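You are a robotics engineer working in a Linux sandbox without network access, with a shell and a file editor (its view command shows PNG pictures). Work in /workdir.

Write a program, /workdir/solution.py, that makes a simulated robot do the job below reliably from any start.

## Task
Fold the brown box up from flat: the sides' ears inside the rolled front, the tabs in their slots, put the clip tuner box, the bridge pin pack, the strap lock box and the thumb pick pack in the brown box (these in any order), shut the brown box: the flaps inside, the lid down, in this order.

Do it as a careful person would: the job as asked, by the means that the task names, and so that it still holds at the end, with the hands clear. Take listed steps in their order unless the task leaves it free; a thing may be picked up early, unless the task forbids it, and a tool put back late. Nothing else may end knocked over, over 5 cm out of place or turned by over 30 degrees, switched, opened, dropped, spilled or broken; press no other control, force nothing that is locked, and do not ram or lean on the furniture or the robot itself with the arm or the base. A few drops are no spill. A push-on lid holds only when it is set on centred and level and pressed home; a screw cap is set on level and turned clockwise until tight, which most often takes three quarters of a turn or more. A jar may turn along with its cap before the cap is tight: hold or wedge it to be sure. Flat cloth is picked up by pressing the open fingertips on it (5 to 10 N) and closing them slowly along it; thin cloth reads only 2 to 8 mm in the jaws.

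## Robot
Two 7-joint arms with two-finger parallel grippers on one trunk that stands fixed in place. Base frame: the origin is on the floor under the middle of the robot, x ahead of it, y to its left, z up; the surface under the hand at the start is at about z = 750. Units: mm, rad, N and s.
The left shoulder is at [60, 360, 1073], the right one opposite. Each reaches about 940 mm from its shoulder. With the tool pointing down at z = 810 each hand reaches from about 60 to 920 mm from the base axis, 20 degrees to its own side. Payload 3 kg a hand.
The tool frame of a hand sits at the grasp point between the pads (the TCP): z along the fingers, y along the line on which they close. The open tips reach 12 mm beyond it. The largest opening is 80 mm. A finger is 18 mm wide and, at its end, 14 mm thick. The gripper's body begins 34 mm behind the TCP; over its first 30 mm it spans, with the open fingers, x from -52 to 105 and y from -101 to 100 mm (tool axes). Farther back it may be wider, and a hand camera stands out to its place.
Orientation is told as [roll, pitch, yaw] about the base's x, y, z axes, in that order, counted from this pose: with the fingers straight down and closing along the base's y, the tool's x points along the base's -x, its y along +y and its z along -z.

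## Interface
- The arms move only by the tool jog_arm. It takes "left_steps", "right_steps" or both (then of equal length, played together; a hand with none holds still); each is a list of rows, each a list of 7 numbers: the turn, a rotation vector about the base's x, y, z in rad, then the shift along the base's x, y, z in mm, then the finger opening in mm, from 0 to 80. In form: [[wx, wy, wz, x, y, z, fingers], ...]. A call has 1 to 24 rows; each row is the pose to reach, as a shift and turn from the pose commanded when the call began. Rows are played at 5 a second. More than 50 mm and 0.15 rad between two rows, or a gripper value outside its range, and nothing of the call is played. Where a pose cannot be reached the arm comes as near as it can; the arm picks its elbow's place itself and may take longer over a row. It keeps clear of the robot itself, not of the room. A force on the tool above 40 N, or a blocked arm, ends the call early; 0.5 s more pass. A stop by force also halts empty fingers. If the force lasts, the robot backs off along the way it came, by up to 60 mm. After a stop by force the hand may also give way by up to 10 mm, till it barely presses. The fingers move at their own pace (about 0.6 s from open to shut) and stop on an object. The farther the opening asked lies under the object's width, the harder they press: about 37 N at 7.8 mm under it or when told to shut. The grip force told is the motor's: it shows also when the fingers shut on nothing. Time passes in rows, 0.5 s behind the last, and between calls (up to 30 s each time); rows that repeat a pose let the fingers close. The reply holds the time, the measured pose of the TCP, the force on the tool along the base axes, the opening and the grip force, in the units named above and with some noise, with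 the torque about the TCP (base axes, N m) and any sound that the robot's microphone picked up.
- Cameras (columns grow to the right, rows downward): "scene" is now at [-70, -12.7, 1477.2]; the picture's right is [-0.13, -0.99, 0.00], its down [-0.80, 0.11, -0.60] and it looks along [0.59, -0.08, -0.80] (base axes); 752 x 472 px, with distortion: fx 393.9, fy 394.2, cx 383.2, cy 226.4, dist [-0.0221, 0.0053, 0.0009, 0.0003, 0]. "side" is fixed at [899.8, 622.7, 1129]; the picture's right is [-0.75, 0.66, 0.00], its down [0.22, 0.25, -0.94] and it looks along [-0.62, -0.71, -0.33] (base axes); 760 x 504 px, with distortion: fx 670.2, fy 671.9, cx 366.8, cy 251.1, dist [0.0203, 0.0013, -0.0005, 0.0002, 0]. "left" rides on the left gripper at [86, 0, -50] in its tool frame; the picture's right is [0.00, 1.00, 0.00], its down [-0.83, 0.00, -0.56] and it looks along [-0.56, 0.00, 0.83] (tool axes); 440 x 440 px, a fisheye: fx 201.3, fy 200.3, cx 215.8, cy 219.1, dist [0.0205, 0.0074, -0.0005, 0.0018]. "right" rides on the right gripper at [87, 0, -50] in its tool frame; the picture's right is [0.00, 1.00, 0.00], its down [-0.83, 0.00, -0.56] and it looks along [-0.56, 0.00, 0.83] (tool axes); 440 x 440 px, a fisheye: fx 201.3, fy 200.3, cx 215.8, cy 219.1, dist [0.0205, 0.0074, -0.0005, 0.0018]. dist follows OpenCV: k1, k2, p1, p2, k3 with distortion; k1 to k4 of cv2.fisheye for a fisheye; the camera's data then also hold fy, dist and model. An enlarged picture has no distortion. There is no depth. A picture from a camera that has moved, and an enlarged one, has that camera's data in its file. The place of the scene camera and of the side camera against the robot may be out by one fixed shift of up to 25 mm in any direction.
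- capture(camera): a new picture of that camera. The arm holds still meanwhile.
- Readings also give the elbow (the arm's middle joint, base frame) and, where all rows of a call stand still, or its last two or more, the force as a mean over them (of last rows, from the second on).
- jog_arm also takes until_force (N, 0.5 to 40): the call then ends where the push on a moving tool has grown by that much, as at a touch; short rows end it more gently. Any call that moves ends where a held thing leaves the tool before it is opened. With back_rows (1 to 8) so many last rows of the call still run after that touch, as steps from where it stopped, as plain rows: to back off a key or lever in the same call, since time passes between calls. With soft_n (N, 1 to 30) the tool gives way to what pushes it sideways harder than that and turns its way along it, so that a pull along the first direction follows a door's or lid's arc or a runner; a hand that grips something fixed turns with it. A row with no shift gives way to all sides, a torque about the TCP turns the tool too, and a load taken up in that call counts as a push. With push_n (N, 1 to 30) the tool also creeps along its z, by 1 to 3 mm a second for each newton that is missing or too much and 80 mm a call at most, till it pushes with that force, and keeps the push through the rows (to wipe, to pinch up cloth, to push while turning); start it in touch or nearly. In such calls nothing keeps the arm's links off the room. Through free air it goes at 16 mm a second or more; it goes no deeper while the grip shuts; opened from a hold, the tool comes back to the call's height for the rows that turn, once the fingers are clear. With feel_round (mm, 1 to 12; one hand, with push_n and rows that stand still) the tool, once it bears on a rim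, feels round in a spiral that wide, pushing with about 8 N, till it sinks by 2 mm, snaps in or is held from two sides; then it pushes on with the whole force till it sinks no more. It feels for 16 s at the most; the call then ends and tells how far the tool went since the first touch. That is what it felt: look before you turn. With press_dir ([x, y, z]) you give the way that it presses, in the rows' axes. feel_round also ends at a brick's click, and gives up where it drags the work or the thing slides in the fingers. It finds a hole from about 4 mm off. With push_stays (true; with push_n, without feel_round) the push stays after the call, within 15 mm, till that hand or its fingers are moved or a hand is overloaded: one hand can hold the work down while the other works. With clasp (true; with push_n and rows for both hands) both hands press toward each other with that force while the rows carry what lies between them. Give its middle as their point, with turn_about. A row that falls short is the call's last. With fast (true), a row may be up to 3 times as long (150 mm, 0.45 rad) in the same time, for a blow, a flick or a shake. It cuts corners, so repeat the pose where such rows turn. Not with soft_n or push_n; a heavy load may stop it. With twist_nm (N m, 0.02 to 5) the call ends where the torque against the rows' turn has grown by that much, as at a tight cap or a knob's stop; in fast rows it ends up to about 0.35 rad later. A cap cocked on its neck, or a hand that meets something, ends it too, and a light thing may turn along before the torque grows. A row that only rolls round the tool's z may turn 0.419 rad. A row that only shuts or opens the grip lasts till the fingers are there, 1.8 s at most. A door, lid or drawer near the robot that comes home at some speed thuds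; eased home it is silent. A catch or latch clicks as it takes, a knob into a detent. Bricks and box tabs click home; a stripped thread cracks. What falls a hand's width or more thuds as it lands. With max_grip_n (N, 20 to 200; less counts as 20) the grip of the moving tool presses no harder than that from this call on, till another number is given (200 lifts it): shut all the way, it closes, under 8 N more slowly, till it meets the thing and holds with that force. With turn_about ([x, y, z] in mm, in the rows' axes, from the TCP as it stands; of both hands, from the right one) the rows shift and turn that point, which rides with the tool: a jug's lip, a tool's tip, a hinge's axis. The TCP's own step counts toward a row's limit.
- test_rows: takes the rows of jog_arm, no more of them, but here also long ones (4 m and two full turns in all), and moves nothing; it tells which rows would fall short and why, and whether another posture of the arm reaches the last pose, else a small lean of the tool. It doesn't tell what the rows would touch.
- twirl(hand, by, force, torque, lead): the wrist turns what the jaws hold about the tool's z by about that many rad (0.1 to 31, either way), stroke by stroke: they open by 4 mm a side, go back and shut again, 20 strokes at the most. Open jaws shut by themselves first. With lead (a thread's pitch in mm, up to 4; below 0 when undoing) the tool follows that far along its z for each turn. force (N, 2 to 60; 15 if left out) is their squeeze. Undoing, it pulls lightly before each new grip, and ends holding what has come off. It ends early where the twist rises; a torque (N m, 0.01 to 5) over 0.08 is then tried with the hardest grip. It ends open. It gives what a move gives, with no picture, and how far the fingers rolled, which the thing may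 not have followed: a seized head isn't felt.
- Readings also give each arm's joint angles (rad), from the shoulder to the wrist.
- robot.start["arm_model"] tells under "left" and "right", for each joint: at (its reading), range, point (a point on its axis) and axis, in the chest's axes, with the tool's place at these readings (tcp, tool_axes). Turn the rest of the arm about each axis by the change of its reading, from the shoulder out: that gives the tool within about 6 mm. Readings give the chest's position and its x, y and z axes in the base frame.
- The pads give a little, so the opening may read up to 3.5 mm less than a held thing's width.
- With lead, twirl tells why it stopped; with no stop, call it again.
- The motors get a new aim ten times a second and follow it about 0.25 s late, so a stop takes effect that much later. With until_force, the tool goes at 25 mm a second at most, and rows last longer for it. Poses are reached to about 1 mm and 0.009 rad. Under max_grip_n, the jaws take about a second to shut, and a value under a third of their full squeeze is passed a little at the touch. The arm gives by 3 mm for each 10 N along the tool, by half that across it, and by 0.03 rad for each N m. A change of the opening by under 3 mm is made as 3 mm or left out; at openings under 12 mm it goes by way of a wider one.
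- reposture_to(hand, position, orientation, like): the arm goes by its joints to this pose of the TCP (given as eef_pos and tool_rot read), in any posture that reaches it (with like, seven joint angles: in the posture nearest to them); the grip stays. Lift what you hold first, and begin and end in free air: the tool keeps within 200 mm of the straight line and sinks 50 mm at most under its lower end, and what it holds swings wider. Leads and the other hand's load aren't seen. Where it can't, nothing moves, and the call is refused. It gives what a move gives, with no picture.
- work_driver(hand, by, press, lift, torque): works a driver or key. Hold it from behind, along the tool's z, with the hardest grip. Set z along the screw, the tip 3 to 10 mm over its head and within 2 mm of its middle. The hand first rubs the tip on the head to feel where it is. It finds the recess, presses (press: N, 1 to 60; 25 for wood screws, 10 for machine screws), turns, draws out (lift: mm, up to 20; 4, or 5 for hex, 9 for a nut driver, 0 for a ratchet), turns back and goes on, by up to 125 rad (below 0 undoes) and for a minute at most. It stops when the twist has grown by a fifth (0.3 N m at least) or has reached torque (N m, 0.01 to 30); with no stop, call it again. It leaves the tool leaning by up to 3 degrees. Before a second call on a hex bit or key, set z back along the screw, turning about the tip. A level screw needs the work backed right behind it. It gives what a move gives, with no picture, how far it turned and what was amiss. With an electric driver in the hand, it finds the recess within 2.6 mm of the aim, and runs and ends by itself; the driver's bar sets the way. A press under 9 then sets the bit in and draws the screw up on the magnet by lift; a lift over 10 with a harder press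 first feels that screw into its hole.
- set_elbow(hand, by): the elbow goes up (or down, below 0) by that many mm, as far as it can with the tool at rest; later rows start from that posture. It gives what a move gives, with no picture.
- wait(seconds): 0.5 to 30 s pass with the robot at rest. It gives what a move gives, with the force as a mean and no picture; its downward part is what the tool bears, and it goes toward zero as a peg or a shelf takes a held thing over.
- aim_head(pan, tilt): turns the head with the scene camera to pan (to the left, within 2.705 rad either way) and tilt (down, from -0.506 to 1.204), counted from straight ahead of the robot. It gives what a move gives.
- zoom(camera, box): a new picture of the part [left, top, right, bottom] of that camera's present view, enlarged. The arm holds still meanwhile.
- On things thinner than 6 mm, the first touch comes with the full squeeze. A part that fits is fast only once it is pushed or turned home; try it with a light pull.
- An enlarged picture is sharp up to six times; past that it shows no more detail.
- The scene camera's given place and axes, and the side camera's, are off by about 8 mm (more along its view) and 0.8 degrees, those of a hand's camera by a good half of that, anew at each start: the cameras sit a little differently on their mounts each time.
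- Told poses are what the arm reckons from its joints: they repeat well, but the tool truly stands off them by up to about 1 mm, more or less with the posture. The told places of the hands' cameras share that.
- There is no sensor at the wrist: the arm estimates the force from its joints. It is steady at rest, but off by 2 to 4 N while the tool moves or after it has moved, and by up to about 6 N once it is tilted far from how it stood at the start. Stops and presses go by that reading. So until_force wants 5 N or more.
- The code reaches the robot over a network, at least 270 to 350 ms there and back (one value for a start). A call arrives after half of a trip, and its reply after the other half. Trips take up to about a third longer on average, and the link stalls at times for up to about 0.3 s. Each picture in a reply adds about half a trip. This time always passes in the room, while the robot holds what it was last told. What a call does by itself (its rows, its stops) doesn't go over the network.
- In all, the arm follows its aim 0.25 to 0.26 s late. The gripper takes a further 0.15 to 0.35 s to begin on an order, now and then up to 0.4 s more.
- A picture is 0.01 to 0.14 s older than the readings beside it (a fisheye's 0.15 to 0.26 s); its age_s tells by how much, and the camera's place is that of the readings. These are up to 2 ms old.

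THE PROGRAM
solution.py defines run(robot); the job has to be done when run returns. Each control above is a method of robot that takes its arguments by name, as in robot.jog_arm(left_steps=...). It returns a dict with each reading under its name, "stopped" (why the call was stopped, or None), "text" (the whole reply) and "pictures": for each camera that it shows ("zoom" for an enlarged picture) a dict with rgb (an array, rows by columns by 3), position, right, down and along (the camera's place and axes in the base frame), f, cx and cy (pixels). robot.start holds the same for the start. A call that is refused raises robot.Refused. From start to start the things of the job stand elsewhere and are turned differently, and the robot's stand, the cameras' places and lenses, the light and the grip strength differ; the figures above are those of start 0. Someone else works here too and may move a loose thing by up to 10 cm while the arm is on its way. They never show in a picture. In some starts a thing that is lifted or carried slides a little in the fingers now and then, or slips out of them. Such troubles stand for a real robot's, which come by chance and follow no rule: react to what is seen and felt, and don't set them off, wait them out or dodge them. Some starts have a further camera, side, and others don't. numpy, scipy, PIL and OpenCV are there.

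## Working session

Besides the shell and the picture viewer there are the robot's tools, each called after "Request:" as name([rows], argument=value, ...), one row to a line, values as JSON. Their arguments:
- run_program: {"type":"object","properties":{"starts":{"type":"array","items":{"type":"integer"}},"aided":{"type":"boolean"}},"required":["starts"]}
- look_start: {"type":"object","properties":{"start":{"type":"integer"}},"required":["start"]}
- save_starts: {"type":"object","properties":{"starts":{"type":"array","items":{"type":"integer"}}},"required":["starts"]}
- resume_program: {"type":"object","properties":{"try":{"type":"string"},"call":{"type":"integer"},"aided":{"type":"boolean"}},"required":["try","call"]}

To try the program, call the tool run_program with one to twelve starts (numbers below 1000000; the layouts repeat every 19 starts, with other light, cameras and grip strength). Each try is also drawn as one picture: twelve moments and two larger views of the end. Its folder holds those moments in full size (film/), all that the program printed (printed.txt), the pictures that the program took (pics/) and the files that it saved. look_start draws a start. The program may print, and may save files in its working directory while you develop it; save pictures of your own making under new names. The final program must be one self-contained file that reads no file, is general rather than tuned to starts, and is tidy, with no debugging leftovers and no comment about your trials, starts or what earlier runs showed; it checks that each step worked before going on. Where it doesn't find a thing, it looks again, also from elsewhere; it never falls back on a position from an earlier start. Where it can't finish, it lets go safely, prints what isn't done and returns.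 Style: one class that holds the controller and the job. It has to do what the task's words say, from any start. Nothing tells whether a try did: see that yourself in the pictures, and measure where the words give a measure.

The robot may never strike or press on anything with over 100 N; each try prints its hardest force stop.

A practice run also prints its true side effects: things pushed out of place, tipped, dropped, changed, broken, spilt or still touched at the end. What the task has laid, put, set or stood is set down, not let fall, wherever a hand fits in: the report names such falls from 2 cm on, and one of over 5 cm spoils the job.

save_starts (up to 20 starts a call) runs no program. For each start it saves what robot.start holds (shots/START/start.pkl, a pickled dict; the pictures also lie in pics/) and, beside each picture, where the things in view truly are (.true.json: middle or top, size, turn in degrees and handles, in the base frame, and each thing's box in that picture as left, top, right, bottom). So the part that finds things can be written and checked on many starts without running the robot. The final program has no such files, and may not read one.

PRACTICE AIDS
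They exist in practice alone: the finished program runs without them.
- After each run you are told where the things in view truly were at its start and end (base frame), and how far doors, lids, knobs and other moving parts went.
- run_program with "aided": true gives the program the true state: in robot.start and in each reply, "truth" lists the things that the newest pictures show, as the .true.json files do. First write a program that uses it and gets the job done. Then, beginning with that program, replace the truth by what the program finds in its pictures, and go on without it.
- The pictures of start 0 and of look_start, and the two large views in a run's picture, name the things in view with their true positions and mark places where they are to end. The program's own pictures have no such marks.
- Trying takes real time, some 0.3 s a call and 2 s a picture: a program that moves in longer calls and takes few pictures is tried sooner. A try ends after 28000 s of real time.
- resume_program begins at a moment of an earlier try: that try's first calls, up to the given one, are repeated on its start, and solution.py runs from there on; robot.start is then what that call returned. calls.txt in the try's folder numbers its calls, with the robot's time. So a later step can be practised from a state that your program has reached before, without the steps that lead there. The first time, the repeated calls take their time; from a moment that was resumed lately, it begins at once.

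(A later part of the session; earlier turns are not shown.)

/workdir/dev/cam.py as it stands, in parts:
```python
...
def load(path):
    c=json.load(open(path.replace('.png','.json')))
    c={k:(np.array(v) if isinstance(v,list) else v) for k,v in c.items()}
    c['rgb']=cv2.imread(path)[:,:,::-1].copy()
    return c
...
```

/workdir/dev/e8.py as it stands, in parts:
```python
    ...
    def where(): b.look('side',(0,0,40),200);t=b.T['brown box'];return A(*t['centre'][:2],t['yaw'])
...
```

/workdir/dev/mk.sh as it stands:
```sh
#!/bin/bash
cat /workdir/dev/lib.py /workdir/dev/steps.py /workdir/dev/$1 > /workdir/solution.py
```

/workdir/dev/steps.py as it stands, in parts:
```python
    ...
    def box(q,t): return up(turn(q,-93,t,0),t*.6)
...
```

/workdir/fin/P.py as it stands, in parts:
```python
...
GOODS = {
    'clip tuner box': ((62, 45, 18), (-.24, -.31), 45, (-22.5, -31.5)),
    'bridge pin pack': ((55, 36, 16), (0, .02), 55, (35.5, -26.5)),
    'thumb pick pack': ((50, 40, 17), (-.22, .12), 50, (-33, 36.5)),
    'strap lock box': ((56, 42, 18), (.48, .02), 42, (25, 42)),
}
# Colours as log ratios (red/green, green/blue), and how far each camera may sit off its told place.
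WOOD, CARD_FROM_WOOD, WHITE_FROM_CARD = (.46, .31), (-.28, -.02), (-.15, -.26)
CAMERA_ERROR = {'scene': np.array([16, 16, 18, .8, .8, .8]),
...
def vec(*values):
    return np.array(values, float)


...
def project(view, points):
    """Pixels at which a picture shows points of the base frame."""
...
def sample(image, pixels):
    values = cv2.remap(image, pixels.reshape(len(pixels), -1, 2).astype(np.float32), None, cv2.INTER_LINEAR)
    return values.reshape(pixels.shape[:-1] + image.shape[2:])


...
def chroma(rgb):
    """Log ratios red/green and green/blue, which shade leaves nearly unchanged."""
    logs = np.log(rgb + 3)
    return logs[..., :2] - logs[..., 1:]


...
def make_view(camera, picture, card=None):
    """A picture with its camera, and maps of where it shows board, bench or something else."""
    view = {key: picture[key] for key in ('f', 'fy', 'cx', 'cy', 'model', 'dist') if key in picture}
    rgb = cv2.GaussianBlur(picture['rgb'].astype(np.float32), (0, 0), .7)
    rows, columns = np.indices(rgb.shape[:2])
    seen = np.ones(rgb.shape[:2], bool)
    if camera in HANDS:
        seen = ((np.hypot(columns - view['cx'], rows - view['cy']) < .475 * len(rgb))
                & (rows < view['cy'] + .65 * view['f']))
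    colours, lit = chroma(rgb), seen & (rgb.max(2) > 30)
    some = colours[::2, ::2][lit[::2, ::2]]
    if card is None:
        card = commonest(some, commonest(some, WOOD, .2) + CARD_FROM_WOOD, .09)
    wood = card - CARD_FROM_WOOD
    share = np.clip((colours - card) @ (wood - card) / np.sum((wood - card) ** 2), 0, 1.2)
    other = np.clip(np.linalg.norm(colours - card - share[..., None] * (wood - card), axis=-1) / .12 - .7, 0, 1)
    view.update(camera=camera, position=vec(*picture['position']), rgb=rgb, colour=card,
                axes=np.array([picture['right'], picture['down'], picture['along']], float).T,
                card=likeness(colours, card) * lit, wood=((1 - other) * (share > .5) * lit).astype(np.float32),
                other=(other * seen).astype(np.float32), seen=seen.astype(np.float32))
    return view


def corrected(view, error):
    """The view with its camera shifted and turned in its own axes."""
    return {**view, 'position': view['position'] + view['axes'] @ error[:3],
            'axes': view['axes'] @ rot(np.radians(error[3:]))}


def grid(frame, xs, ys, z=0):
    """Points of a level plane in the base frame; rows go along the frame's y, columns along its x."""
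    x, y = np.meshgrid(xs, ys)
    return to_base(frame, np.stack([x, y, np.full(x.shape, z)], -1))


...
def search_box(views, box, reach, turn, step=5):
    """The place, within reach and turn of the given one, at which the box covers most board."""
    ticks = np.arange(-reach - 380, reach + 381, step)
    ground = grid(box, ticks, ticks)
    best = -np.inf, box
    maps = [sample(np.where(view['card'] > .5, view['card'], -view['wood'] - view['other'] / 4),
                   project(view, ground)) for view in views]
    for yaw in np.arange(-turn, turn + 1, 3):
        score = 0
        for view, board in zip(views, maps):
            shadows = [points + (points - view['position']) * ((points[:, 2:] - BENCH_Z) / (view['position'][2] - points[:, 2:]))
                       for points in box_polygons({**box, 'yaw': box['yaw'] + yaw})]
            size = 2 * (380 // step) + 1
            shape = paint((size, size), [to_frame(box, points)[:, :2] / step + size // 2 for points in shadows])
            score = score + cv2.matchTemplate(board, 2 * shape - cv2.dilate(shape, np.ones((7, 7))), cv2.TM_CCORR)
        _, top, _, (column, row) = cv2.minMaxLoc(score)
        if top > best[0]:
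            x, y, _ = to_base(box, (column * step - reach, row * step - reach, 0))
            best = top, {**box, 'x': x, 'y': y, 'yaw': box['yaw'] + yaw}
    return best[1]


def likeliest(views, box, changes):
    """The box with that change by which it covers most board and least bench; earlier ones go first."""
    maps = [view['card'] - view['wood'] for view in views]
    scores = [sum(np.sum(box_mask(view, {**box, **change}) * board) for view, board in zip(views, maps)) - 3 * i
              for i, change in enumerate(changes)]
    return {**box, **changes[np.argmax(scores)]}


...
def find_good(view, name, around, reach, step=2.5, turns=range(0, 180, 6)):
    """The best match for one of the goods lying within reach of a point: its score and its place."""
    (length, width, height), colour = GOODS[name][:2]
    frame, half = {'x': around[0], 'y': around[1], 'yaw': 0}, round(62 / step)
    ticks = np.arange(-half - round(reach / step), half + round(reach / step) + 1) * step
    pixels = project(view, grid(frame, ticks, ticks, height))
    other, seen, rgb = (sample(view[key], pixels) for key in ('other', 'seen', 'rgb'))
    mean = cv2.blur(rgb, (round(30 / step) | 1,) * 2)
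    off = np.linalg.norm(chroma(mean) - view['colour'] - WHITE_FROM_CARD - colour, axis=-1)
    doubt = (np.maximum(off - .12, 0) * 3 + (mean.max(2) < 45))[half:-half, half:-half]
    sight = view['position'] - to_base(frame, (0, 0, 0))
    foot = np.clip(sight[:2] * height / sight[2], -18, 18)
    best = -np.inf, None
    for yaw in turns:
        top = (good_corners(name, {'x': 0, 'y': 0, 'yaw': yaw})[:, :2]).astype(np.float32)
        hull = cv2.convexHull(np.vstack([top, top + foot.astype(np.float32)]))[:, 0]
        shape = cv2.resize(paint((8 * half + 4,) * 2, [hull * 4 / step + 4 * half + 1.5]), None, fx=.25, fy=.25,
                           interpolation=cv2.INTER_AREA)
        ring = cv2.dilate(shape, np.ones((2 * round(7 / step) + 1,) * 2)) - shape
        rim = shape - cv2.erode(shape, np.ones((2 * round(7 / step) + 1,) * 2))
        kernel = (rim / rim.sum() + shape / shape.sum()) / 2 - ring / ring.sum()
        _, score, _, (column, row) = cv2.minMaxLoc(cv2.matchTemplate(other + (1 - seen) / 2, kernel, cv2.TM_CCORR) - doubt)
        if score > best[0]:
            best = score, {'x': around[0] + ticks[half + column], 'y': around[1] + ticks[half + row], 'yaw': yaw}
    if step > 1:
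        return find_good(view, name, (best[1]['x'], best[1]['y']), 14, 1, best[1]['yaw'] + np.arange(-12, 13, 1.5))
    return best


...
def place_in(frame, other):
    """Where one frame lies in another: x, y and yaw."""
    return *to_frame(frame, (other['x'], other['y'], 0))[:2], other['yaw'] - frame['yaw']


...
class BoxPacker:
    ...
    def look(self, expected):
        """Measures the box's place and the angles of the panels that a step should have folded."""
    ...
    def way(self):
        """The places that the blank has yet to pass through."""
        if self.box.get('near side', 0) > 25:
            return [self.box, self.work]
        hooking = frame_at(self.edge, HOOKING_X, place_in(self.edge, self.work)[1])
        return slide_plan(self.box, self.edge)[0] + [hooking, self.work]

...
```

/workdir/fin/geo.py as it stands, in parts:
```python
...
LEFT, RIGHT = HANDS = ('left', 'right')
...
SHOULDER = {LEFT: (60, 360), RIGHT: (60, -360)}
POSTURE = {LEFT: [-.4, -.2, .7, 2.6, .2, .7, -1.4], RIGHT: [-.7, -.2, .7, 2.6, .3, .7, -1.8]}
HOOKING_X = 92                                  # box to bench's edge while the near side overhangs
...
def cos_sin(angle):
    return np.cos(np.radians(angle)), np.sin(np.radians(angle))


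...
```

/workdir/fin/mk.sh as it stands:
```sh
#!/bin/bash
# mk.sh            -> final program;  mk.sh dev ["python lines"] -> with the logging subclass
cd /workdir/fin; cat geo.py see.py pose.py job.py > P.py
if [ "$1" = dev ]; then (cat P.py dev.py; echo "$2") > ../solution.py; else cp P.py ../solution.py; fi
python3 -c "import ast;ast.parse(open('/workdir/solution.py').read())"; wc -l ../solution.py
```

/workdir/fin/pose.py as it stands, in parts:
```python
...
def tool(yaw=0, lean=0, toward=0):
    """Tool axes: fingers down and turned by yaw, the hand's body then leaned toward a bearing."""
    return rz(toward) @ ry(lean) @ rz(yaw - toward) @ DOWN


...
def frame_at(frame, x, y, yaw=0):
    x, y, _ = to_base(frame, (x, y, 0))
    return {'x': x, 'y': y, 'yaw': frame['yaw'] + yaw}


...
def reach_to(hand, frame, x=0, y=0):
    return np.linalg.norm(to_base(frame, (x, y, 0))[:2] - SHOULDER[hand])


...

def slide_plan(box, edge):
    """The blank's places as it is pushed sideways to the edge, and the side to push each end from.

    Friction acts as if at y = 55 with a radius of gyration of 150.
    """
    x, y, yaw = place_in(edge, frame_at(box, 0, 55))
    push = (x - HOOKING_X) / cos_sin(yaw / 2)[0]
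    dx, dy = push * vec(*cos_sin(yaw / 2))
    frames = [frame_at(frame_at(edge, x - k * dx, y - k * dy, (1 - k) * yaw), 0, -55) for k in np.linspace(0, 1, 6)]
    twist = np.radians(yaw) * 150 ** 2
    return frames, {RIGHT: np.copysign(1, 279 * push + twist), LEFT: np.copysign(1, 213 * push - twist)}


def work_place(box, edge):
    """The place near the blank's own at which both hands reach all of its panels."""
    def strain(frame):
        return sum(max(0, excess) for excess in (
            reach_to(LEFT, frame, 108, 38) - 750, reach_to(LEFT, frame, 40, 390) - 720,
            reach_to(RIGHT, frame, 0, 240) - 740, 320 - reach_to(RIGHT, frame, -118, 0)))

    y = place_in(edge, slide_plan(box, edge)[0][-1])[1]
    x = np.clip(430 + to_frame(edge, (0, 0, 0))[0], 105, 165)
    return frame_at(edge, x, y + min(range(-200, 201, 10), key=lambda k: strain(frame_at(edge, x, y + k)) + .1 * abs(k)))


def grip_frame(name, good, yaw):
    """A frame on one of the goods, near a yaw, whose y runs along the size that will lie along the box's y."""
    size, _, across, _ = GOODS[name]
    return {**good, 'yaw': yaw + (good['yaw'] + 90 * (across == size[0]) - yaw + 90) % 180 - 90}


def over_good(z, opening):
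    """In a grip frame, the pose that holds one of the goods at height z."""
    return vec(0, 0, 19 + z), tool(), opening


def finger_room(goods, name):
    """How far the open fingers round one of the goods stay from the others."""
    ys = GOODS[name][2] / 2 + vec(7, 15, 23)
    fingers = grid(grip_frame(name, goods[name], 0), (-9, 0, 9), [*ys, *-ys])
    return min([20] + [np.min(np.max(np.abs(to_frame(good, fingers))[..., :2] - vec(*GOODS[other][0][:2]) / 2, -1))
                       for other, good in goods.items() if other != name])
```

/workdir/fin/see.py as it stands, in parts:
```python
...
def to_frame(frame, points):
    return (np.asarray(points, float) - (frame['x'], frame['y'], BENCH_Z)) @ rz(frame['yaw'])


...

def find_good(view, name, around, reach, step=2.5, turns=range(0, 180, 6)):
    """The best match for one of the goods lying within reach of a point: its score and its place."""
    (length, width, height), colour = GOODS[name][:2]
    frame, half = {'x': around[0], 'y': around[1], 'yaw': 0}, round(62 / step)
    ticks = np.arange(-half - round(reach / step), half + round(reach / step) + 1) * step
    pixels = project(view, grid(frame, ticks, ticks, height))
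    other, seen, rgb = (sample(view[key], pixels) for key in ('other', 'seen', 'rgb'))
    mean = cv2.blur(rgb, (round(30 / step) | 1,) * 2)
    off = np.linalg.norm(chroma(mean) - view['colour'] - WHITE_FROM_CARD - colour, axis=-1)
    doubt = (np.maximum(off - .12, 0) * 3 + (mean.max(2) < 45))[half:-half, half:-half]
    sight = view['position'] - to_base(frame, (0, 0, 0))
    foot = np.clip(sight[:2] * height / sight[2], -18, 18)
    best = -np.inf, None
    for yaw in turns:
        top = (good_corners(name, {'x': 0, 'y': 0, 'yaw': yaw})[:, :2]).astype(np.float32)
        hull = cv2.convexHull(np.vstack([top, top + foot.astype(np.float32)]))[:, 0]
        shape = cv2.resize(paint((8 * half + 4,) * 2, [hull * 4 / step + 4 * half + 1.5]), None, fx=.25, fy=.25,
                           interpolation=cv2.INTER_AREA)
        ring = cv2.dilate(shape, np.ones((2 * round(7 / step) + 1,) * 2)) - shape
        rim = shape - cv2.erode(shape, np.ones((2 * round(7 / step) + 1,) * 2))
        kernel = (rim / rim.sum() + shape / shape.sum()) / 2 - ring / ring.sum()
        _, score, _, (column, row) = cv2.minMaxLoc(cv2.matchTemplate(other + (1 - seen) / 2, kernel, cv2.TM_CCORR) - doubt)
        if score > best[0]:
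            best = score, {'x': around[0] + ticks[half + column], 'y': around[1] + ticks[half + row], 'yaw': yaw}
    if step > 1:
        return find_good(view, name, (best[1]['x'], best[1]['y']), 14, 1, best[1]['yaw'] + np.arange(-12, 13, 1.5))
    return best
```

View /tmp/v.png

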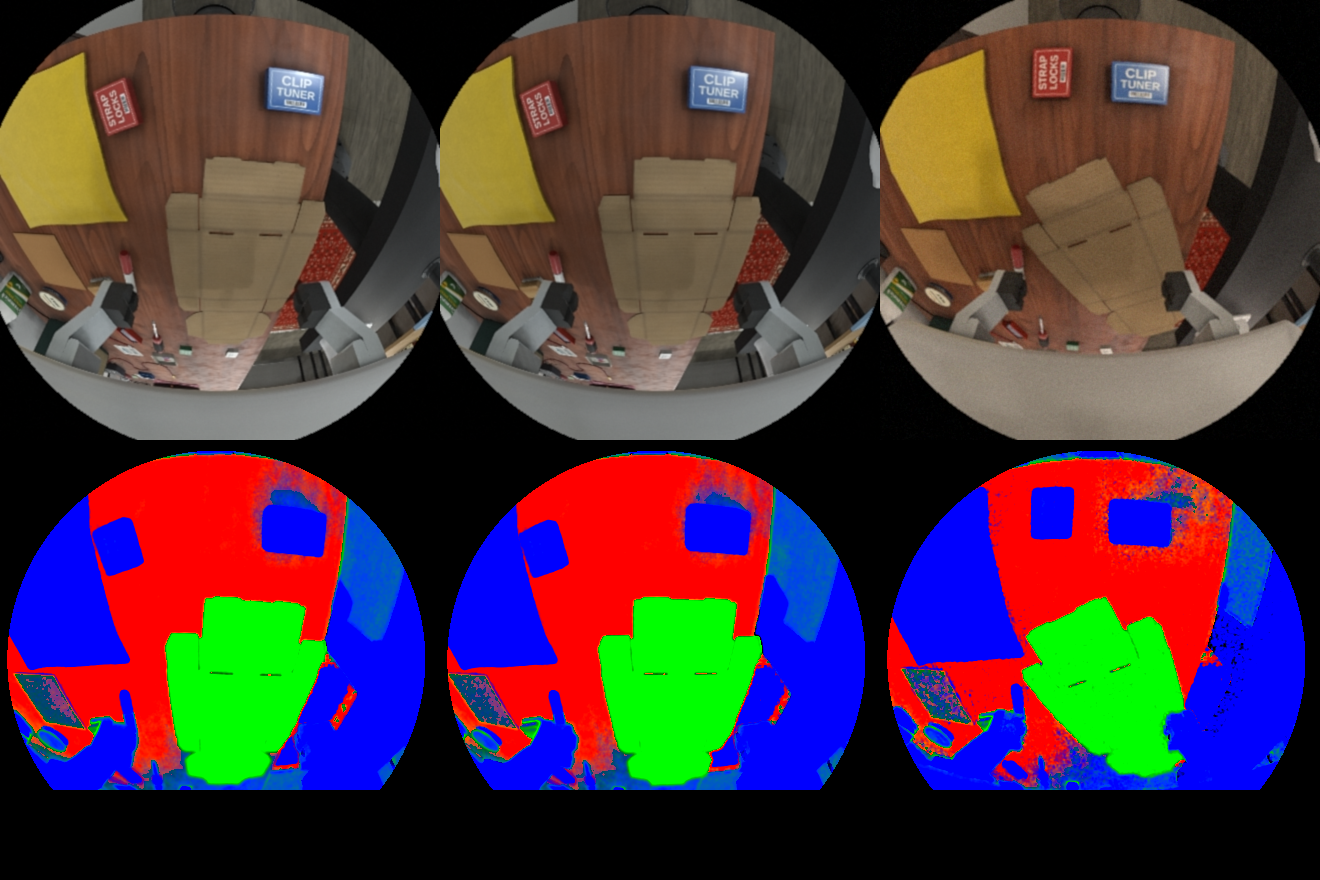

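```bash
cd /workdir/fin; cat t3.py; python3 - <<'EOF'
import sys;sys.path.insert(0,'/workdir/fin')
from P import *
import pickle
np.set_printoptions(precision=2,suppress=True,linewidth=170)
for n,i,pts in ((1,0,[(290,58),(280,50),(300,45),(260,80),(200,100),(275,80),(315,85)]),(6,0,[(290,58),(280,58),(300,65),(310,80),(200,120),(240,75),(280,75),(160,90)])):
    l=pickle.load(open(f'/workdir/runs/061_start{n}/looks.pkl','rb'))[i]
    c,p=l['pics'][1];rgb=cv2.imdecode(p['rgb'],1);v=make_view(c,{**p,'rgb':rgb},l['card'][c])
    for x,y in pts:
        m=v['rgb'][y-2:y+3,x-2:x+3].mean((0,1));print(n,x,y,m.round(),chroma(m)-v['colour']-WHITE_FROM_CARD)
EOF
```

```text
import pickle,sys,time,json,glob
from P import *
def tyaw(T):
    if 'lid flap' in T and 'inner wall' in T: d=np.subtract(T['lid flap']['pivot'],T['inner wall']['pivot']);return np.degrees(np.arctan2(-d[0],d[1]))
    return T['brown box']['yaw']
if __name__=='__main__':
  for s in range(19):
    S=pickle.load(open(f'/workdir/shots/{s}/start.pkl','rb'));T={t['name'].replace('brown box ',''):t for f in glob.glob(f'/workdir/shots/{s}/pics/*.true.json') for t in json.load(open(f))['things']}
    t=time.time();v=make_view('scene',S['pictures']['scene']);box=search_box([v],dict(x=500,y=-50,yaw=0),350,66);box,_,q=fit_box([v],box,['x','y','yaw']);b=T['brown box']
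    print(s,np.round(v['colour'],2),np.round([box['x']-b['centre'][0],box['y']-b['centre'][1],box['yaw']-tyaw(T)]),round(q,2),round(time.time()-t,1),end=' ; ')
  print()
  for s in (1,5,6,16):
    D,T0,T=pickle.load(open(f'/workdir/runs/060_start{s}/data.pkl','rb'));b=T0['brown box']
    box=dict(x=b['centre'][0]+13,y=b['centre'][1]-24,yaw=b['yaw']+2);V=[make_view(c,p) for c,bx,p,m in D[:-1] if not bx and c!='scene']
    t=time.time();box=search_box(V[:2],box,120,30)
    f,E,q=fit_box(V,box,['x','y','yaw'],HANDS,(20,12,8,5,3,3));V=[corrected(v,E[v['camera']]) for v in V]
    print(s,np.round([f['x']-b['centre'][0],f['y']-b['centre'][1],f['yaw']-tyaw(T)],2),round(q,2),round(time.time()-t,1),*[np.round(E[c],1) for c in E],[np.round(v['colour'],2).tolist() for v in V])
    g,e=find_edge(V[:2],f);print('  edge',round(g),{k:round(float(v),1) for k,v in e.items()},round(time.time()-t,1))
    for n in GOODS:
        o=[]
        for v in V:
            c=to_base(e,(170,-270 if v['camera']==RIGHT else 400,0));sc,p=find_good(v,n,c,230);o.append(f"{sc:.2f} ({p['x']-T[n]['centre'][0]:.0f},{p['y']-T[n]['centre'][1]:.0f},{(p['yaw']-T[n]['yaw']+90)%180-90:.0f})")
        print('  ',n,*o,round(time.time()-t,1))
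1 290 58 [107.  83.  76.] [0.25 0.08]
1 280 50 [108.  80.  70.] [0.3  0.11]
1 300 45 [126.  89.  75.] [0.34 0.16]
1 260 80 [58. 42. 36.] [0.32 0.12]
1 200 100 [96. 63. 48.] [0.42 0.25]
1 275 80 [130. 155. 194.] [-0.17 -0.23]
1 315 85 [140. 165. 209.] [-0.16 -0.24]
6 290 58 [125.  86.  69.] [0.27 0.1 ]
6 280 58 [115.  77.  61.] [0.29 0.12]
6 300 65 [134.  91.  74.] [0.28 0.1 ]
6 310 80 [144.  91.  67.] [0.35 0.19]
6 200 120 [100.  56.  37.] [0.47 0.28]
6 240 75 [ 77. 100. 138.] [-0.35 -0.42]
6 280 75 [167. 171. 185.] [-0.12 -0.19]
6 160 90 [160.  73.  61.] [0.66 0.07]
```

```bash
cd /workdir/fin; python3 - <<'EOF'
s=open('see.py').read()
old=s[s.index("    share = np.clip((colours - card)"):s.index("    view.update(camera=camera")]
s=s.replace(old,'''    tones = np.vstack([np.linspace(card, wood, 5)[:-1], np.linspace(wood + (.05, 0), wood + GLARE_FROM_WOOD, 5)])
    gaps = np.array([np.hypot(*np.moveaxis(colours - tone, -1, 0)) for tone in tones])
    other = np.clip(gaps.min(0) / .12 - .75, 0, 1)
''')
s=s.replace("wood=((1 - other) * (share > .5) * lit)","wood=((1 - other) * (gaps.argmin(0) > 2) * lit)")
s=s.replace("np.linspace(card, wood, 5)[:-1], np.linspace(wood + (.05, 0)","np.linspace(card, wood, 6), np.linspace(wood + (.05, 0)")
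s=s.replace('''    view.update(camera=camera, position=vec(*picture['position']), rgb=rgb, colour=card,
''','''    view.update(camera=camera, position=vec(*picture['position']), rgb=rgb, colour=card,
''')
s=s.replace('''def grid(frame''','''def board_map(view):
    """Positive where a view shows board, negative where it surely does not."""
    return np.where(view['card'] > .5, view['card'], -view['wood'] - view['other'] / 4)


def grid(frame''')
s=s.replace('''    maps = [sample(np.where(view['card'] > .5, view['card'], -view['wood'] - view['other'] / 4),
                   project(view, ground)) for view in views]
''','''    maps = [sample(board_map(view), project(view, ground)) for view in views]
''')
s=s.replace("maps = [view['card'] - view['wood'] for view in views]","maps = [board_map(view) for view in views]")
s=s.replace('''    (length, width, height), colour = GOODS[name][:2]
''','''    height = GOODS[name][0][2]
''')
s=s.replace('''    off = np.linalg.norm(chroma(mean) - view['colour'] - WHITE_FROM_CARD - colour, axis=-1)
    doubt = (np.maximum(off - .12, 0) * 3 + (mean.max(2) < 45))[half:-half, half:-half]
''','''    mean = mean[half:-half, half:-half]
    tint = chroma(mean) - view['colour'] - WHITE_FROM_CARD
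    off = {key: np.min([np.linalg.norm(tint - k * vec(*good[1]), axis=-1) for k in (.55, .8, 1, 1.2)], 0)
           for key, good in GOODS.items()}
    doubt = 3 * np.maximum(off[name] - .12, 0) + 5 * (off[name] - np.min([*off.values()], 0)) + (mean.max(2) < 45)
''').replace('''    mean = cv2.blur(rgb, (round(30 / step) | 1,) * 2)
    mean = mean[half:-half, half:-half]
''','''    mean = cv2.blur(rgb, (round(30 / step) | 1,) * 2)[half:-half, half:-half]
''')
open('see.py','w').write(s)
s=open('geo.py').read()
s=s.replace("WOOD, CARD_FROM_WOOD, WHITE_FROM_CARD = (.46, .31), (-.28, -.02), (-.15, -.26)","WOOD, GLARE_FROM_WOOD, CARD_FROM_WOOD, WHITE_FROM_CARD = (.46, .31), (-.15, -.17), (-.28, -.02), (-.15, -.26)")
open('geo.py','w').write(s)
EOF
./mk.sh dev; cat > t6.py <<'EOF'
"""replay the looks of runs: goods and box"""
import sys,glob,pickle,time
from P import *
import multiprocessing as mp
def views(l): return [corrected(make_view(c,{**p,'rgb':cv2.imdecode(p['rgb'],1)},l['card'][c]),l['errors'][c]) for c,p in l['pics']]
class B(BoxPacker):
    def __init__(s,l): s.V=dict(zip(HANDS,views(l)));s.box=dict(l['before'])
    def view(s,h): return s.V[h]
def goods(d):
    L=pickle.load(open(d+'/looks.pkl','rb'));o=[]
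    for l in L[::4]:
        V=views(l);r=[]
        for n in GOODS:
            f=[find_good(v,n,v['position'],300) for v in V];i=int(f[1][0]>f[0][0]);sc,p=f[i];t=l['T'].get(n)
            r.append(f"{sc:.2f}/{f[1-i][0]:.2f}"+(f"({p['x']-t['centre'][0]:.0f},{p['y']-t['centre'][1]:.0f},{(p['yaw']-t['yaw']+90)%180-90:.0f})" if t else ''))
        o.append(' '.join(r))
    return d[-11:]+'\n'+'\n'.join(o)
def boxes(d):
    o=[]
    for i,l in enumerate(pickle.load(open(d+'/looks.pkl','rb'))):
        b=B(l);t=l['truth']
        try: b.look(l['expected'])
        except RuntimeError: o.append(f'{i} lost');continue
        if t:
            e=place_in(t,b.box);w=[f'{n}={b.box[n]:.0f}/{t[n]:.0f}' for n in l['expected'] if n in t and abs(b.box[n]-t[n])>6]
            if w or np.hypot(*e[:2])>2.5 or abs(e[2])>1.5: o.append(f'{i} err(%.1f,%.1f,%.1f) '%e+' '.join(w))
    return d[-11:]+' '+'; '.join(o)
if __name__=='__main__':
    cv2.setNumThreads(1)
    with mp.Pool(2) as p:
        for r in p.imap(globals()[sys.argv[1]],[d for a in sys.argv[2:] for d in sorted(glob.glob(f'/workdir/runs/{a}'))]): print(r)
EOF
export OMP_NUM_THREADS=1; time python3 t6.py goods '061*'; time python3 t6.py boxes '061*'; python3 t3.py
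```

```text
1384 ../solution.py
/061_start0
0.93/-0.15(-0,-0,-0) 0.86/0.33(-1,-1,2) 0.91/-0.22(-1,-2,-2) 0.84/0.41(1,1,0)
0.93/-0.32(-1,1,-0) 0.91/0.33(-0,-2,1) 0.86/-0.20(-2,-2,-0) 0.80/0.37(-1,2,2)
0.94/-0.23(0,1,-0) 0.91/0.37(-1,-1,-0) 0.87/-0.24(-2,-1,-0) 0.80/0.39(-0,1,0)
/061_start1
0.89/-0.30(-0,0,0) 0.89/0.29(1,-2,-2) 0.86/-0.25(-0,-3,-2) 0.70/0.37(-1,1,1)
0.88/-0.39(-1,0,2) 0.90/0.30(0,-2,-2) 0.85/-0.26(0,-3,-2) 0.65/0.39(-1,1,1)
0.87/-0.39(-0,0,-2) 0.89/0.30(0,-3,-2) 0.87/-0.25(0,-3,-2) 0.68/0.41(-0,1,1)
0.88/-0.16(-1,0,-2) 0.84/0.23(1,-2,-2) 0.88/-0.28(0,-3,-2) 0.82/0.40(2,1,1)
/061_start6
0.90/-0.17(1,2,2) 0.92/0.37(-3,1,-0) 0.85/-0.27(-2,0,-2) 0.83/0.37(2,1,-0)
/061_start0 
/061_start1 
/061_start6 
0 [0.2  0.32] [ 2. -6.  1.] 1.0 1.1 ; 1 [0.08 0.22] [ 9. -7.  1.] 0.87 1.1 ; 2 [0.2  0.33] [-11.  12.   0.] 1.0 1.1 ; 3 [0.16 0.26] [6. 4. 0.] 0.99 1.3 ; 4 [0.23 0.36] [10. -4.  0.] 0.76 1.1 ; 5 [0.21 0.29] [20.  5.  1.] 0.78 1.1 ; 6 [0.19 0.33] [ 9. -4.  0.] 0.79 0.9 ; 7 [0.2  0.33] [-2. -9. -0.] 0.65 1.2 ; 8 [0.14 0.28] [16. -8.  0.] 1.0 1.3 ; 9 [0.17 0.24] [5. 3. 2.] 0.62 1.0 ; 10 [0.17 0.27] [21.  7. -1.] 0.65 1.0 ; 11 [0.19 0.26] [12. 34.  2.] 1.04 1.3 ; 12 [0.23 0.33] [-16.   5.  -0.] 0.87 1.0 ; 13 [0.15 0.28] [-13. -12.   1.] 0.97 0.9 ; 14 [0.13 0.28] [  9. -26.  -0.] 0.89 1.1 ; 15 [0.2  0.35] [ 7. 21. -0.] 0.44 0.9 ; 16 [0.15 0.25] [22. -6.  0.] 0.97 0.9 ; 17 [0.18 0.26] [  3. -13.  -0.] 0.76 1.1 ; 18 [0.1  0.23] [-20.  -1.   1.] 0.92 1.1 ; 
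1 [0.58 0.74 0.13] 0.96 0.8 [ 1.4 -6.3  7.7  0.4 -0.   0.3] [ 0.5 -0.8 11.7 -0.2  0.1 -0.1] [[0.15, 0.26], [0.14, 0.26], [0.15, 0.26], [0.15, 0.27]]
  edge 125 {'x': 366.6, 'y': -79.6, 'yaw': -0.1} 1.0
   clip tuner box -0.22 (204,800,70) 0.84 (2,1,2) -0.30 (202,807,-62) 0.91 (-0,1,-0) 1.7
   bridge pin pack 0.89 (2,-0,-2) 0.33 (113,-819,-82) 0.88 (-0,-3,-2) 0.29 (-122,-624,9) 2.4
   thumb pick pack 0.83 (-0,-1,-2) -0.21 (-43,-798,-82) 0.85 (-0,-2,-2) -0.24 (-277,-627,11) 3.2
   strap lock box 0.41 (-293,550,79) 0.60 (0,1,1) 0.40 (70,642,-24) 0.70 (-1,1,1) 3.9
5 [1.03 1.   0.32] 0.97 0.8 [-0.9  0.   7.8  0.4  0.1  0.1] [ 0.6 -2.  -0.1 -0.2  0.1  0.3] [[0.19, 0.26], [0.18, 0.27], [0.19, 0.26], [0.18, 0.27]]
  edge 147 {'x': 217.0, 'y': 5.8, 'yaw': -0.1} 1.1
   clip tuner box -0.16 (241,846,-90) 0.79 (2,1,-2) -0.34 (234,876,70) 0.91 (-0,1,0) 1.8
   bridge pin pack 0.88 (3,0,0) 0.36 (-111,-489,56) 0.88 (1,-1,0) 0.35 (87,-829,-18) 2.5
   thumb pick pack 0.81 (1,1,-4) -0.23 (-302,-515,86) 0.85 (0,-2,0) -0.18 (-296,-477,-14) 3.2
   strap lock box 0.36 (140,669,58) 0.81 (2,2,0) 0.39 (140,666,52) 0.74 (-0,1,0) 3.9
6 [-0.2   0.49 -0.02] 0.92 0.8 [-0.5  1.4  6.6  0.1  0.2  0.2] [ 0.8 -0.6 -3.9 -0.3  0.1 -0. ] [[0.24, 0.37], [0.24, 0.36], [0.24, 0.37], [0.24, 0.37]]
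  edge 102 {'x': 314.8, 'y': -22.9, 'yaw': 0.1} 1.1
   clip tuner box -0.16 (286,768,-85) 0.82 (2,0,-2) -0.25 (283,773,-38) 0.92 (1,2,0) 1.9
   bridge pin pack 0.88 (-0,0,-0) 0.36 (69,-829,79) 0.93 (-3,-1,1) 0.34 (-153,-658,-8) 2.6
   thumb pick pack 0.83 (-0,-1,0) -0.20 (-46,-797,-84) 0.86 (-2,-0,-2) -0.31 (-270,-636,6) 3.4
   strap lock box 0.35 (112,675,-10) 0.76 (0,1,-0) 0.38 (114,675,-12) 0.80 (0,2,-0) 4.2
16 [ 2.28 -0.1  -0.09] 0.97 0.8 [ 1.4 -5.2  3.   0.3  0.4 -0.3] [ 1.2  0.2  8.6 -0.2 -0.  -0. ] [[0.17, 0.28], [0.14, 0.28], [0.17, 0.28], [0.14, 0.28]]
  edge 142 {'x': 474.7, 'y': 96.4, 'yaw': -44.8} 1.2
   clip tuner box -0.15 (786,399,60) 0.76 (5,-1,-2) -0.11 (793,402,61) 0.78 (4,1,1) 2.0
   bridge pin pack 0.88 (2,1,1) 0.37 (-437,-644,25) 0.90 (1,-1,1) 0.25 (-474,-269,-71) 2.7
   thumb pick pack 0.88 (2,-0,2) -0.17 (-464,-524,71) 0.88 (1,-0,2) -0.27 (-508,-158,-22) 3.5
   strap lock box 0.38 (538,438,-37) 0.65 (3,2,-1) 0.36 (535,434,-40) 0.77 (1,1,-1) 4.2
real	0m10.636s
user	0m17.160s
sys	0m3.059s

real	0m6.977s
user	0m10.373s
sys	0m1.819s
```

```bash
cd /workdir/fin; python3 - <<'EOF'
s=open('see.py').read()
s=s.replace("""    mean = cv2.blur(rgb, (round(30""","""    other = cv2.morphologyEx(other, cv2.MORPH_CLOSE, np.ones((round(6 / step) | 1,) * 2))
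    mean = cv2.blur(rgb, (round(30""")
open('see.py','w').write(s)
EOF
./mk.sh dev; export OMP_NUM_THREADS=1; python3 t6.py goods '061*'; python3 t3.py | grep -A0 'strap'
```

```text
1385 ../solution.py
/061_start0
0.93/-0.16(-0,-0,-0) 0.86/0.33(-1,-1,2) 0.91/-0.19(-1,-2,-2) 0.91/0.39(0,1,2)
0.93/-0.32(-1,1,-0) 0.91/0.31(-0,-2,1) 0.87/-0.24(-2,-2,-0) 0.87/0.34(-1,2,2)
0.94/-0.23(0,1,-0) 0.91/0.36(-1,-1,-0) 0.88/-0.24(-2,-1,-0) 0.87/0.36(-0,1,0)
/061_start1
0.88/-0.31(-0,0,-2) 0.89/0.28(1,-2,-2) 0.86/-0.25(1,-3,-2) 0.68/0.36(-1,1,1)
0.88/-0.39(-1,0,2) 0.90/0.30(0,-2,-2) 0.86/-0.26(0,-3,-2) 0.65/0.37(-1,1,1)
0.86/-0.39(-0,0,-2) 0.89/0.30(0,-3,-2) 0.87/-0.24(0,-3,-2) 0.67/0.40(-0,1,1)
0.87/-0.16(-1,0,-2) 0.84/0.23(1,-2,-2) 0.88/-0.27(0,-3,-2) 0.90/0.38(2,1,1)
/061_start6
0.90/-0.18(1,1,2) 0.92/0.38(-3,1,-0) 0.85/-0.27(-2,0,0) 0.90/0.35(2,1,-0)
   strap lock box 0.36 (68,645,-24) 0.59 (0,2,2) 0.39 (70,643,-28) 0.69 (-0,1,1) 4.1
--
   strap lock box 0.36 (140,669,58) 0.85 (1,2,0) 0.35 (140,666,54) 0.85 (-0,2,0) 4.0
--
   strap lock box 0.35 (112,675,-8) 0.76 (0,1,-0) 0.36 (114,675,-12) 0.86 (0,2,-0) 5.0
--
   strap lock box 0.39 (537,439,-34) 0.69 (3,2,-1) 0.33 (535,434,-40) 0.84 (1,1,-1) 4.2
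```

```bash
cd /workdir/fin; python3 - <<'EOF'
s=open('see.py').read()
a=s.index("    other, seen, rgb = (sample(view[key]");b=s.index("    sight = view['position']")
s=s[:a]+'''    other, seen, rgb = (sample(view[key], pixels) for key in ('other', 'seen', 'rgb'))
    white = view['colour'] + WHITE_FROM_CARD
    other = other * np.clip(2 - off_colour(chroma(rgb) - white, name, 0, 3) / .17, 0, 1).astype(np.float32)
    other = cv2.morphologyEx(other, cv2.MORPH_CLOSE, np.ones((round(6 / step) | 1,) * 2))
    mean = cv2.blur(rgb, (round(30 / step) | 1,) * 2)[half:-half, half:-half]
    off = {key: off_colour(chroma(mean) - white, key, .55, 1.2) for key in GOODS}
    doubt = 3 * np.maximum(off[name] - .12, 0) + 5 * (off[name] - np.min([*off.values()], 0)) + (mean.max(2) < 45)
'''+s[b:]
s=s.replace('''def find_good(''','''def off_colour(tints, name, palest, deepest):
    """How far colours against white are from the shades of one of the goods."""
    colour = vec(*GOODS[name][1])
    return np.linalg.norm(tints - np.clip(tints @ colour / (colour @ colour), palest, deepest)[..., None] * colour, axis=-1)


def find_good(''')
open('see.py','w').write(s)
EOF
./mk.sh dev; export OMP_NUM_THREADS=1; python3 t6.py goods '061*'; python3 t3.py | grep  'box \|pack '
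```

```text
1391 ../solution.py
/061_start0
0.92/-0.17(-0,-0,-0) 0.86/0.42(-1,-1,2) 0.89/-0.12(-1,-2,2) 0.92/0.48(1,2,2)
0.93/-0.32(-1,1,1) 0.91/0.44(-0,-2,1) 0.82/-0.14(-1,-2,-2) 0.91/0.47(-1,2,2)
0.93/-0.23(-0,1,-0) 0.91/0.44(-1,-1,-0) 0.84/-0.16(-2,-1,-0) 0.91/0.47(-0,1,0)
/061_start1
0.88/-0.30(-0,0,0) 0.89/0.33(1,-2,-2) 0.83/-0.24(-0,-2,-2) 0.89/0.47(-0,1,1)
0.88/-0.39(-1,-1,0) 0.90/0.30(0,-2,-2) 0.82/-0.26(0,-3,-6) 0.89/0.48(0,1,1)
0.87/-0.39(-0,0,2) 0.89/0.27(0,-3,-2) 0.84/-0.24(0,-3,-2) 0.89/0.48(0,2,1)
0.87/-0.21(-1,-1,0) 0.84/0.23(1,-2,-2) 0.85/-0.28(0,-3,-2) 0.91/0.47(1,1,1)
/061_start6
0.91/-0.16(1,1,2) 0.92/0.46(-3,1,-0) 0.84/-0.14(-3,0,-2) 0.89/0.46(1,1,-0)
   clip tuner box -0.22 (204,801,76) 0.87 (2,0,2) -0.29 (201,808,-56) 0.94 (-0,1,1) 1.8
   bridge pin pack 0.89 (2,-0,-2) 0.45 (-129,-473,4) 0.88 (-0,-3,-2) 0.29 (-122,-624,9) 2.5
   thumb pick pack 0.78 (-0,-1,-6) -0.09 (-291,-443,-88) 0.82 (-0,-2,-2) -0.24 (-277,-629,8) 3.2
   strap lock box 0.40 (85,643,-23) 0.83 (1,1,1) 0.47 (70,640,-24) 0.89 (0,1,1) 3.9
   clip tuner box -0.16 (240,847,-84) 0.85 (2,0,0) -0.34 (234,876,70) 0.91 (-0,1,0) 1.8
   bridge pin pack 0.88 (3,0,0) 0.42 (-112,-486,54) 0.88 (1,-1,0) 0.35 (84,-828,-20) 2.5
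   thumb pick pack 0.76 (2,1,-8) -0.23 (-302,-515,86) 0.82 (0,-2,-4) -0.18 (-296,-477,-12) 3.2
   strap lock box 0.38 (140,669,60) 0.85 (2,1,0) 0.47 (140,664,56) 0.88 (-0,2,0) 3.9
   clip tuner box -0.16 (286,769,-79) 0.87 (2,-1,-1) -0.24 (282,774,-25) 0.89 (1,2,-1) 2.0
   bridge pin pack 0.88 (-0,0,-0) 0.46 (-164,-470,79) 0.93 (-3,-1,1) 0.32 (-153,-651,-8) 2.7
   thumb pick pack 0.78 (-0,-1,-6) -0.21 (-319,-438,-86) 0.84 (-2,-0,-2) -0.25 (-269,-731,5) 3.4
   strap lock box 0.39 (123,675,-32) 0.73 (1,1,-4) 0.46 (114,674,-10) 0.87 (0,1,-0) 4.2
   clip tuner box -0.16 (787,400,58) 0.75 (4,-1,-0) -0.13 (794,403,60) 0.76 (3,1,-0) 1.8
   bridge pin pack 0.88 (2,1,1) 0.36 (-436,-644,25) 0.90 (1,-1,1) 0.30 (-483,-279,-68) 2.8
   thumb pick pack 0.84 (2,-0,2) -0.18 (-464,-524,71) 0.85 (1,-0,2) -0.18 (-507,-156,-24) 3.8
   strap lock box 0.37 (563,348,-16) 0.83 (3,2,0) 0.47 (535,432,-37) 0.89 (1,1,-1) 4.9
```

```bash
cd /workdir/fin; sed -i 's|name, 0, 3) / .17, 0, 1)|name, 0, 4) / .25, 0, 1)|' see.py; python3 - <<'EOF'
s=open('geo.py').read()
s=s.replace("POSTURE = {LEFT: [-.4, -.2, .7, 2.6, .2, .7, -1.4], RIGHT: [-.7, -.2, .7, 2.6, .3, .7, -1.8]}",
"""# Joint angles with both elbows swung to the left, so that the wrists can lean every way.
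POSTURE = {LEFT: [-1.82, 1.05, 1.79, 2.63, -1.12, 1.22, -.77], RIGHT: [-1, -.8, 1.36, 2.58, .96, 1.04, -1.9]}""")
open('geo.py','w').write(s)

s=open('pose.py').read()
a=s.index("def slide_plan");b=s.index("def finger_room")
s=s[:a]+'''def slide_plan(box, edge):
    """The blank's places as it is pushed sideways to the edge, and the side to push each end from.

    Friction acts as if at y = 55 with a radius of gyration of 150.
    """
    x, y, yaw = place_in(edge, frame_at(box, 0, 55))
    push = (x - HOOKING_X) / cos_sin(yaw / 2)[0]
    dx, dy = push * vec(*cos_sin(yaw / 2))
    frames = [frame_at(frame_at(edge, x - k * dx, y - k * dy, (1 - k) * yaw), 0, -55) for k in np.linspace(0, 1, 6)]
    twist = np.radians(yaw) * 150 ** 2
    return frames, {RIGHT: 1 if 279 * push + twist > -1400 else -1, LEFT: 1 if 213 * push - twist > -1400 else -1}


def work_place(box, edge):
    """The place near the blank's own at which both hands reach all of its panels."""
    def strain(frame):
        return sum(max(0, excess) for excess in (
            reach_to(LEFT, frame, 108, 38) - 750, reach_to(LEFT, frame, 40, 390) - 720, reach_to(RIGHT, frame, 0, 240) - 740,
            315 - reach_to(LEFT, frame, -77, 225), 300 - reach_to(RIGHT, frame, -115, -125)))

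    y = place_in(edge, slide_plan(box, edge)[0][-1])[1]
    x = np.clip(465 + to_frame(edge, (0, 0, 0))[0], 105, 165)
    return frame_at(edge, x, y + min(range(-200, 201, 10), key=lambda k: strain(frame_at(edge, x, y + k)) + .1 * abs(k)))


def grip_frame(name, good, yaw):
    """A frame on one of the goods, near a yaw, whose y runs along the size that will lie along the box's y."""
    size, _, across, _ = GOODS[name]
    return {**good, 'yaw': yaw + (good['yaw'] + 90 * (across == size[0]) - yaw + 90) % 180 - 90}


def over_good(z, opening):
    """In a grip frame, the pose that holds one of the goods at height z."""
    return vec(0, 0, 19 + z), tool(), opening


'''+s[b:]
open('pose.py','w').write(s)
EOF
cat t5.py; ./mk.sh dev; python3 t5.py
```

```text
import pickle,glob,json
from P import *
E={0:297,1:368,2:290,3:305,4:262,5:217,6:317,7:254,8:358,9:437,10:224,11:311,12:236,13:287,14:263,15:354,17:212,18:231}
for s in range(19):
    T={t['name']:t for f in glob.glob(f'/workdir/shots/{s}/pics/*.true.json') for t in json.load(open(f))['things']}
    f=lambda t:dict(x=t['centre'][0],y=t['centre'][1],yaw=t['yaw'])
    box=f(T['brown box']);edge=dict(x=E[s],y=box['y'],yaw=0) if s in E else frame_at(dict(x=0,y=0,yaw=-44.5),278,398)
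    w=work_place(box,edge);fr,sides=slide_plan(box,edge);way=fr+[frame_at(edge,92,place_in(edge,w)[1]),w]
    print(s,np.round(place_in(edge,fr[-1])),np.round(place_in(fr[-1],w)),round(w['x']),round(w['y']),list(sides.values()),[n for n in GOODS if n in T and covered(way,good_corners(n,f(T[n])))],[n for n in GOODS if n not in T])
1392 ../solution.py
0 [92. -2.  0.] [73. 40.  0.] 462 -144 [1, 1] ['bridge pin pack', 'thumb pick pack'] []
1 [92.  0.  0.] [13.  0.  0.] 473 -80 [1, 1] [] []
2 [92. 15.  0.] [73.  0.  0.] 455 -59 [1, 1] ['bridge pin pack', 'thumb pick pack', 'strap lock box'] []
3 [92. -4.  0.] [68.  0.  0.] 465 -104 [1, 1] ['clip tuner box'] []
4 [92.  4.  0.] [73. 50.  0.] 427 -68 [1, 1] ['bridge pin pack', 'thumb pick pack'] []
5 [92.  3.  0.] [ 73. -30.   0.] 382 -23 [1, 1] ['strap lock box'] []
6 [92. -9.  0.] [56.  0.  0.] 465 -31 [1, -1] ['clip tuner box'] []
7 [92. -4.  0.] [73.  0.  0.] 419 -36 [1, 1] ['clip tuner box', 'thumb pick pack'] []
8 [92. -2.  0.] [15. 10.  0.] 465 -157 [1, 1] [] []
9 [92.  7.  0.] [13.  0.  0.] 542 -46 [1, 1] ['bridge pin pack', 'thumb pick pack'] []
10 [92. -9.  0.] [73. 50.  0.] 389 -30 [1, 1] ['clip tuner box', 'thumb pick pack', 'strap lock box'] []
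11 [92.  8.  0.] [62.  0.  0.] 465 -124 [1, 1] ['thumb pick pack', 'strap lock box'] []
12 [ 92. -18.   0.] [73. 40.  0.] 401 -40 [1, 1] ['clip tuner box', 'strap lock box'] []
13 [92. 15.  0.] [73.  0.  0.] 452 12 [1, 1] ['bridge pin pack', 'thumb pick pack'] []
14 [ 92. -10.   0.] [ 73. 100.   0.] 428 -67 [1, -1] ['clip tuner box', 'bridge pin pack', 'thumb pick pack'] []
15 [92. -9.  0.] [19.  0.  0.] 465 -56 [1, 1] ['clip tuner box', 'thumb pick pack'] []
16 [92. -3.  0.] [  73. -180.    0.] 467 -157 [1, 1] ['clip tuner box', 'bridge pin pack', 'thumb pick pack', 'strap lock box'] []
17 [92.  8.  0.] [ 73. -40.   0.] 377 -11 [1, 1] ['clip tuner box', 'bridge pin pack', 'thumb pick pack'] []
18 [92.  4.  0.] [ 73. 190.   0.] 396 -33 [1, 1] ['clip tuner box', 'bridge pin pack', 'thumb pick pack'] []
```

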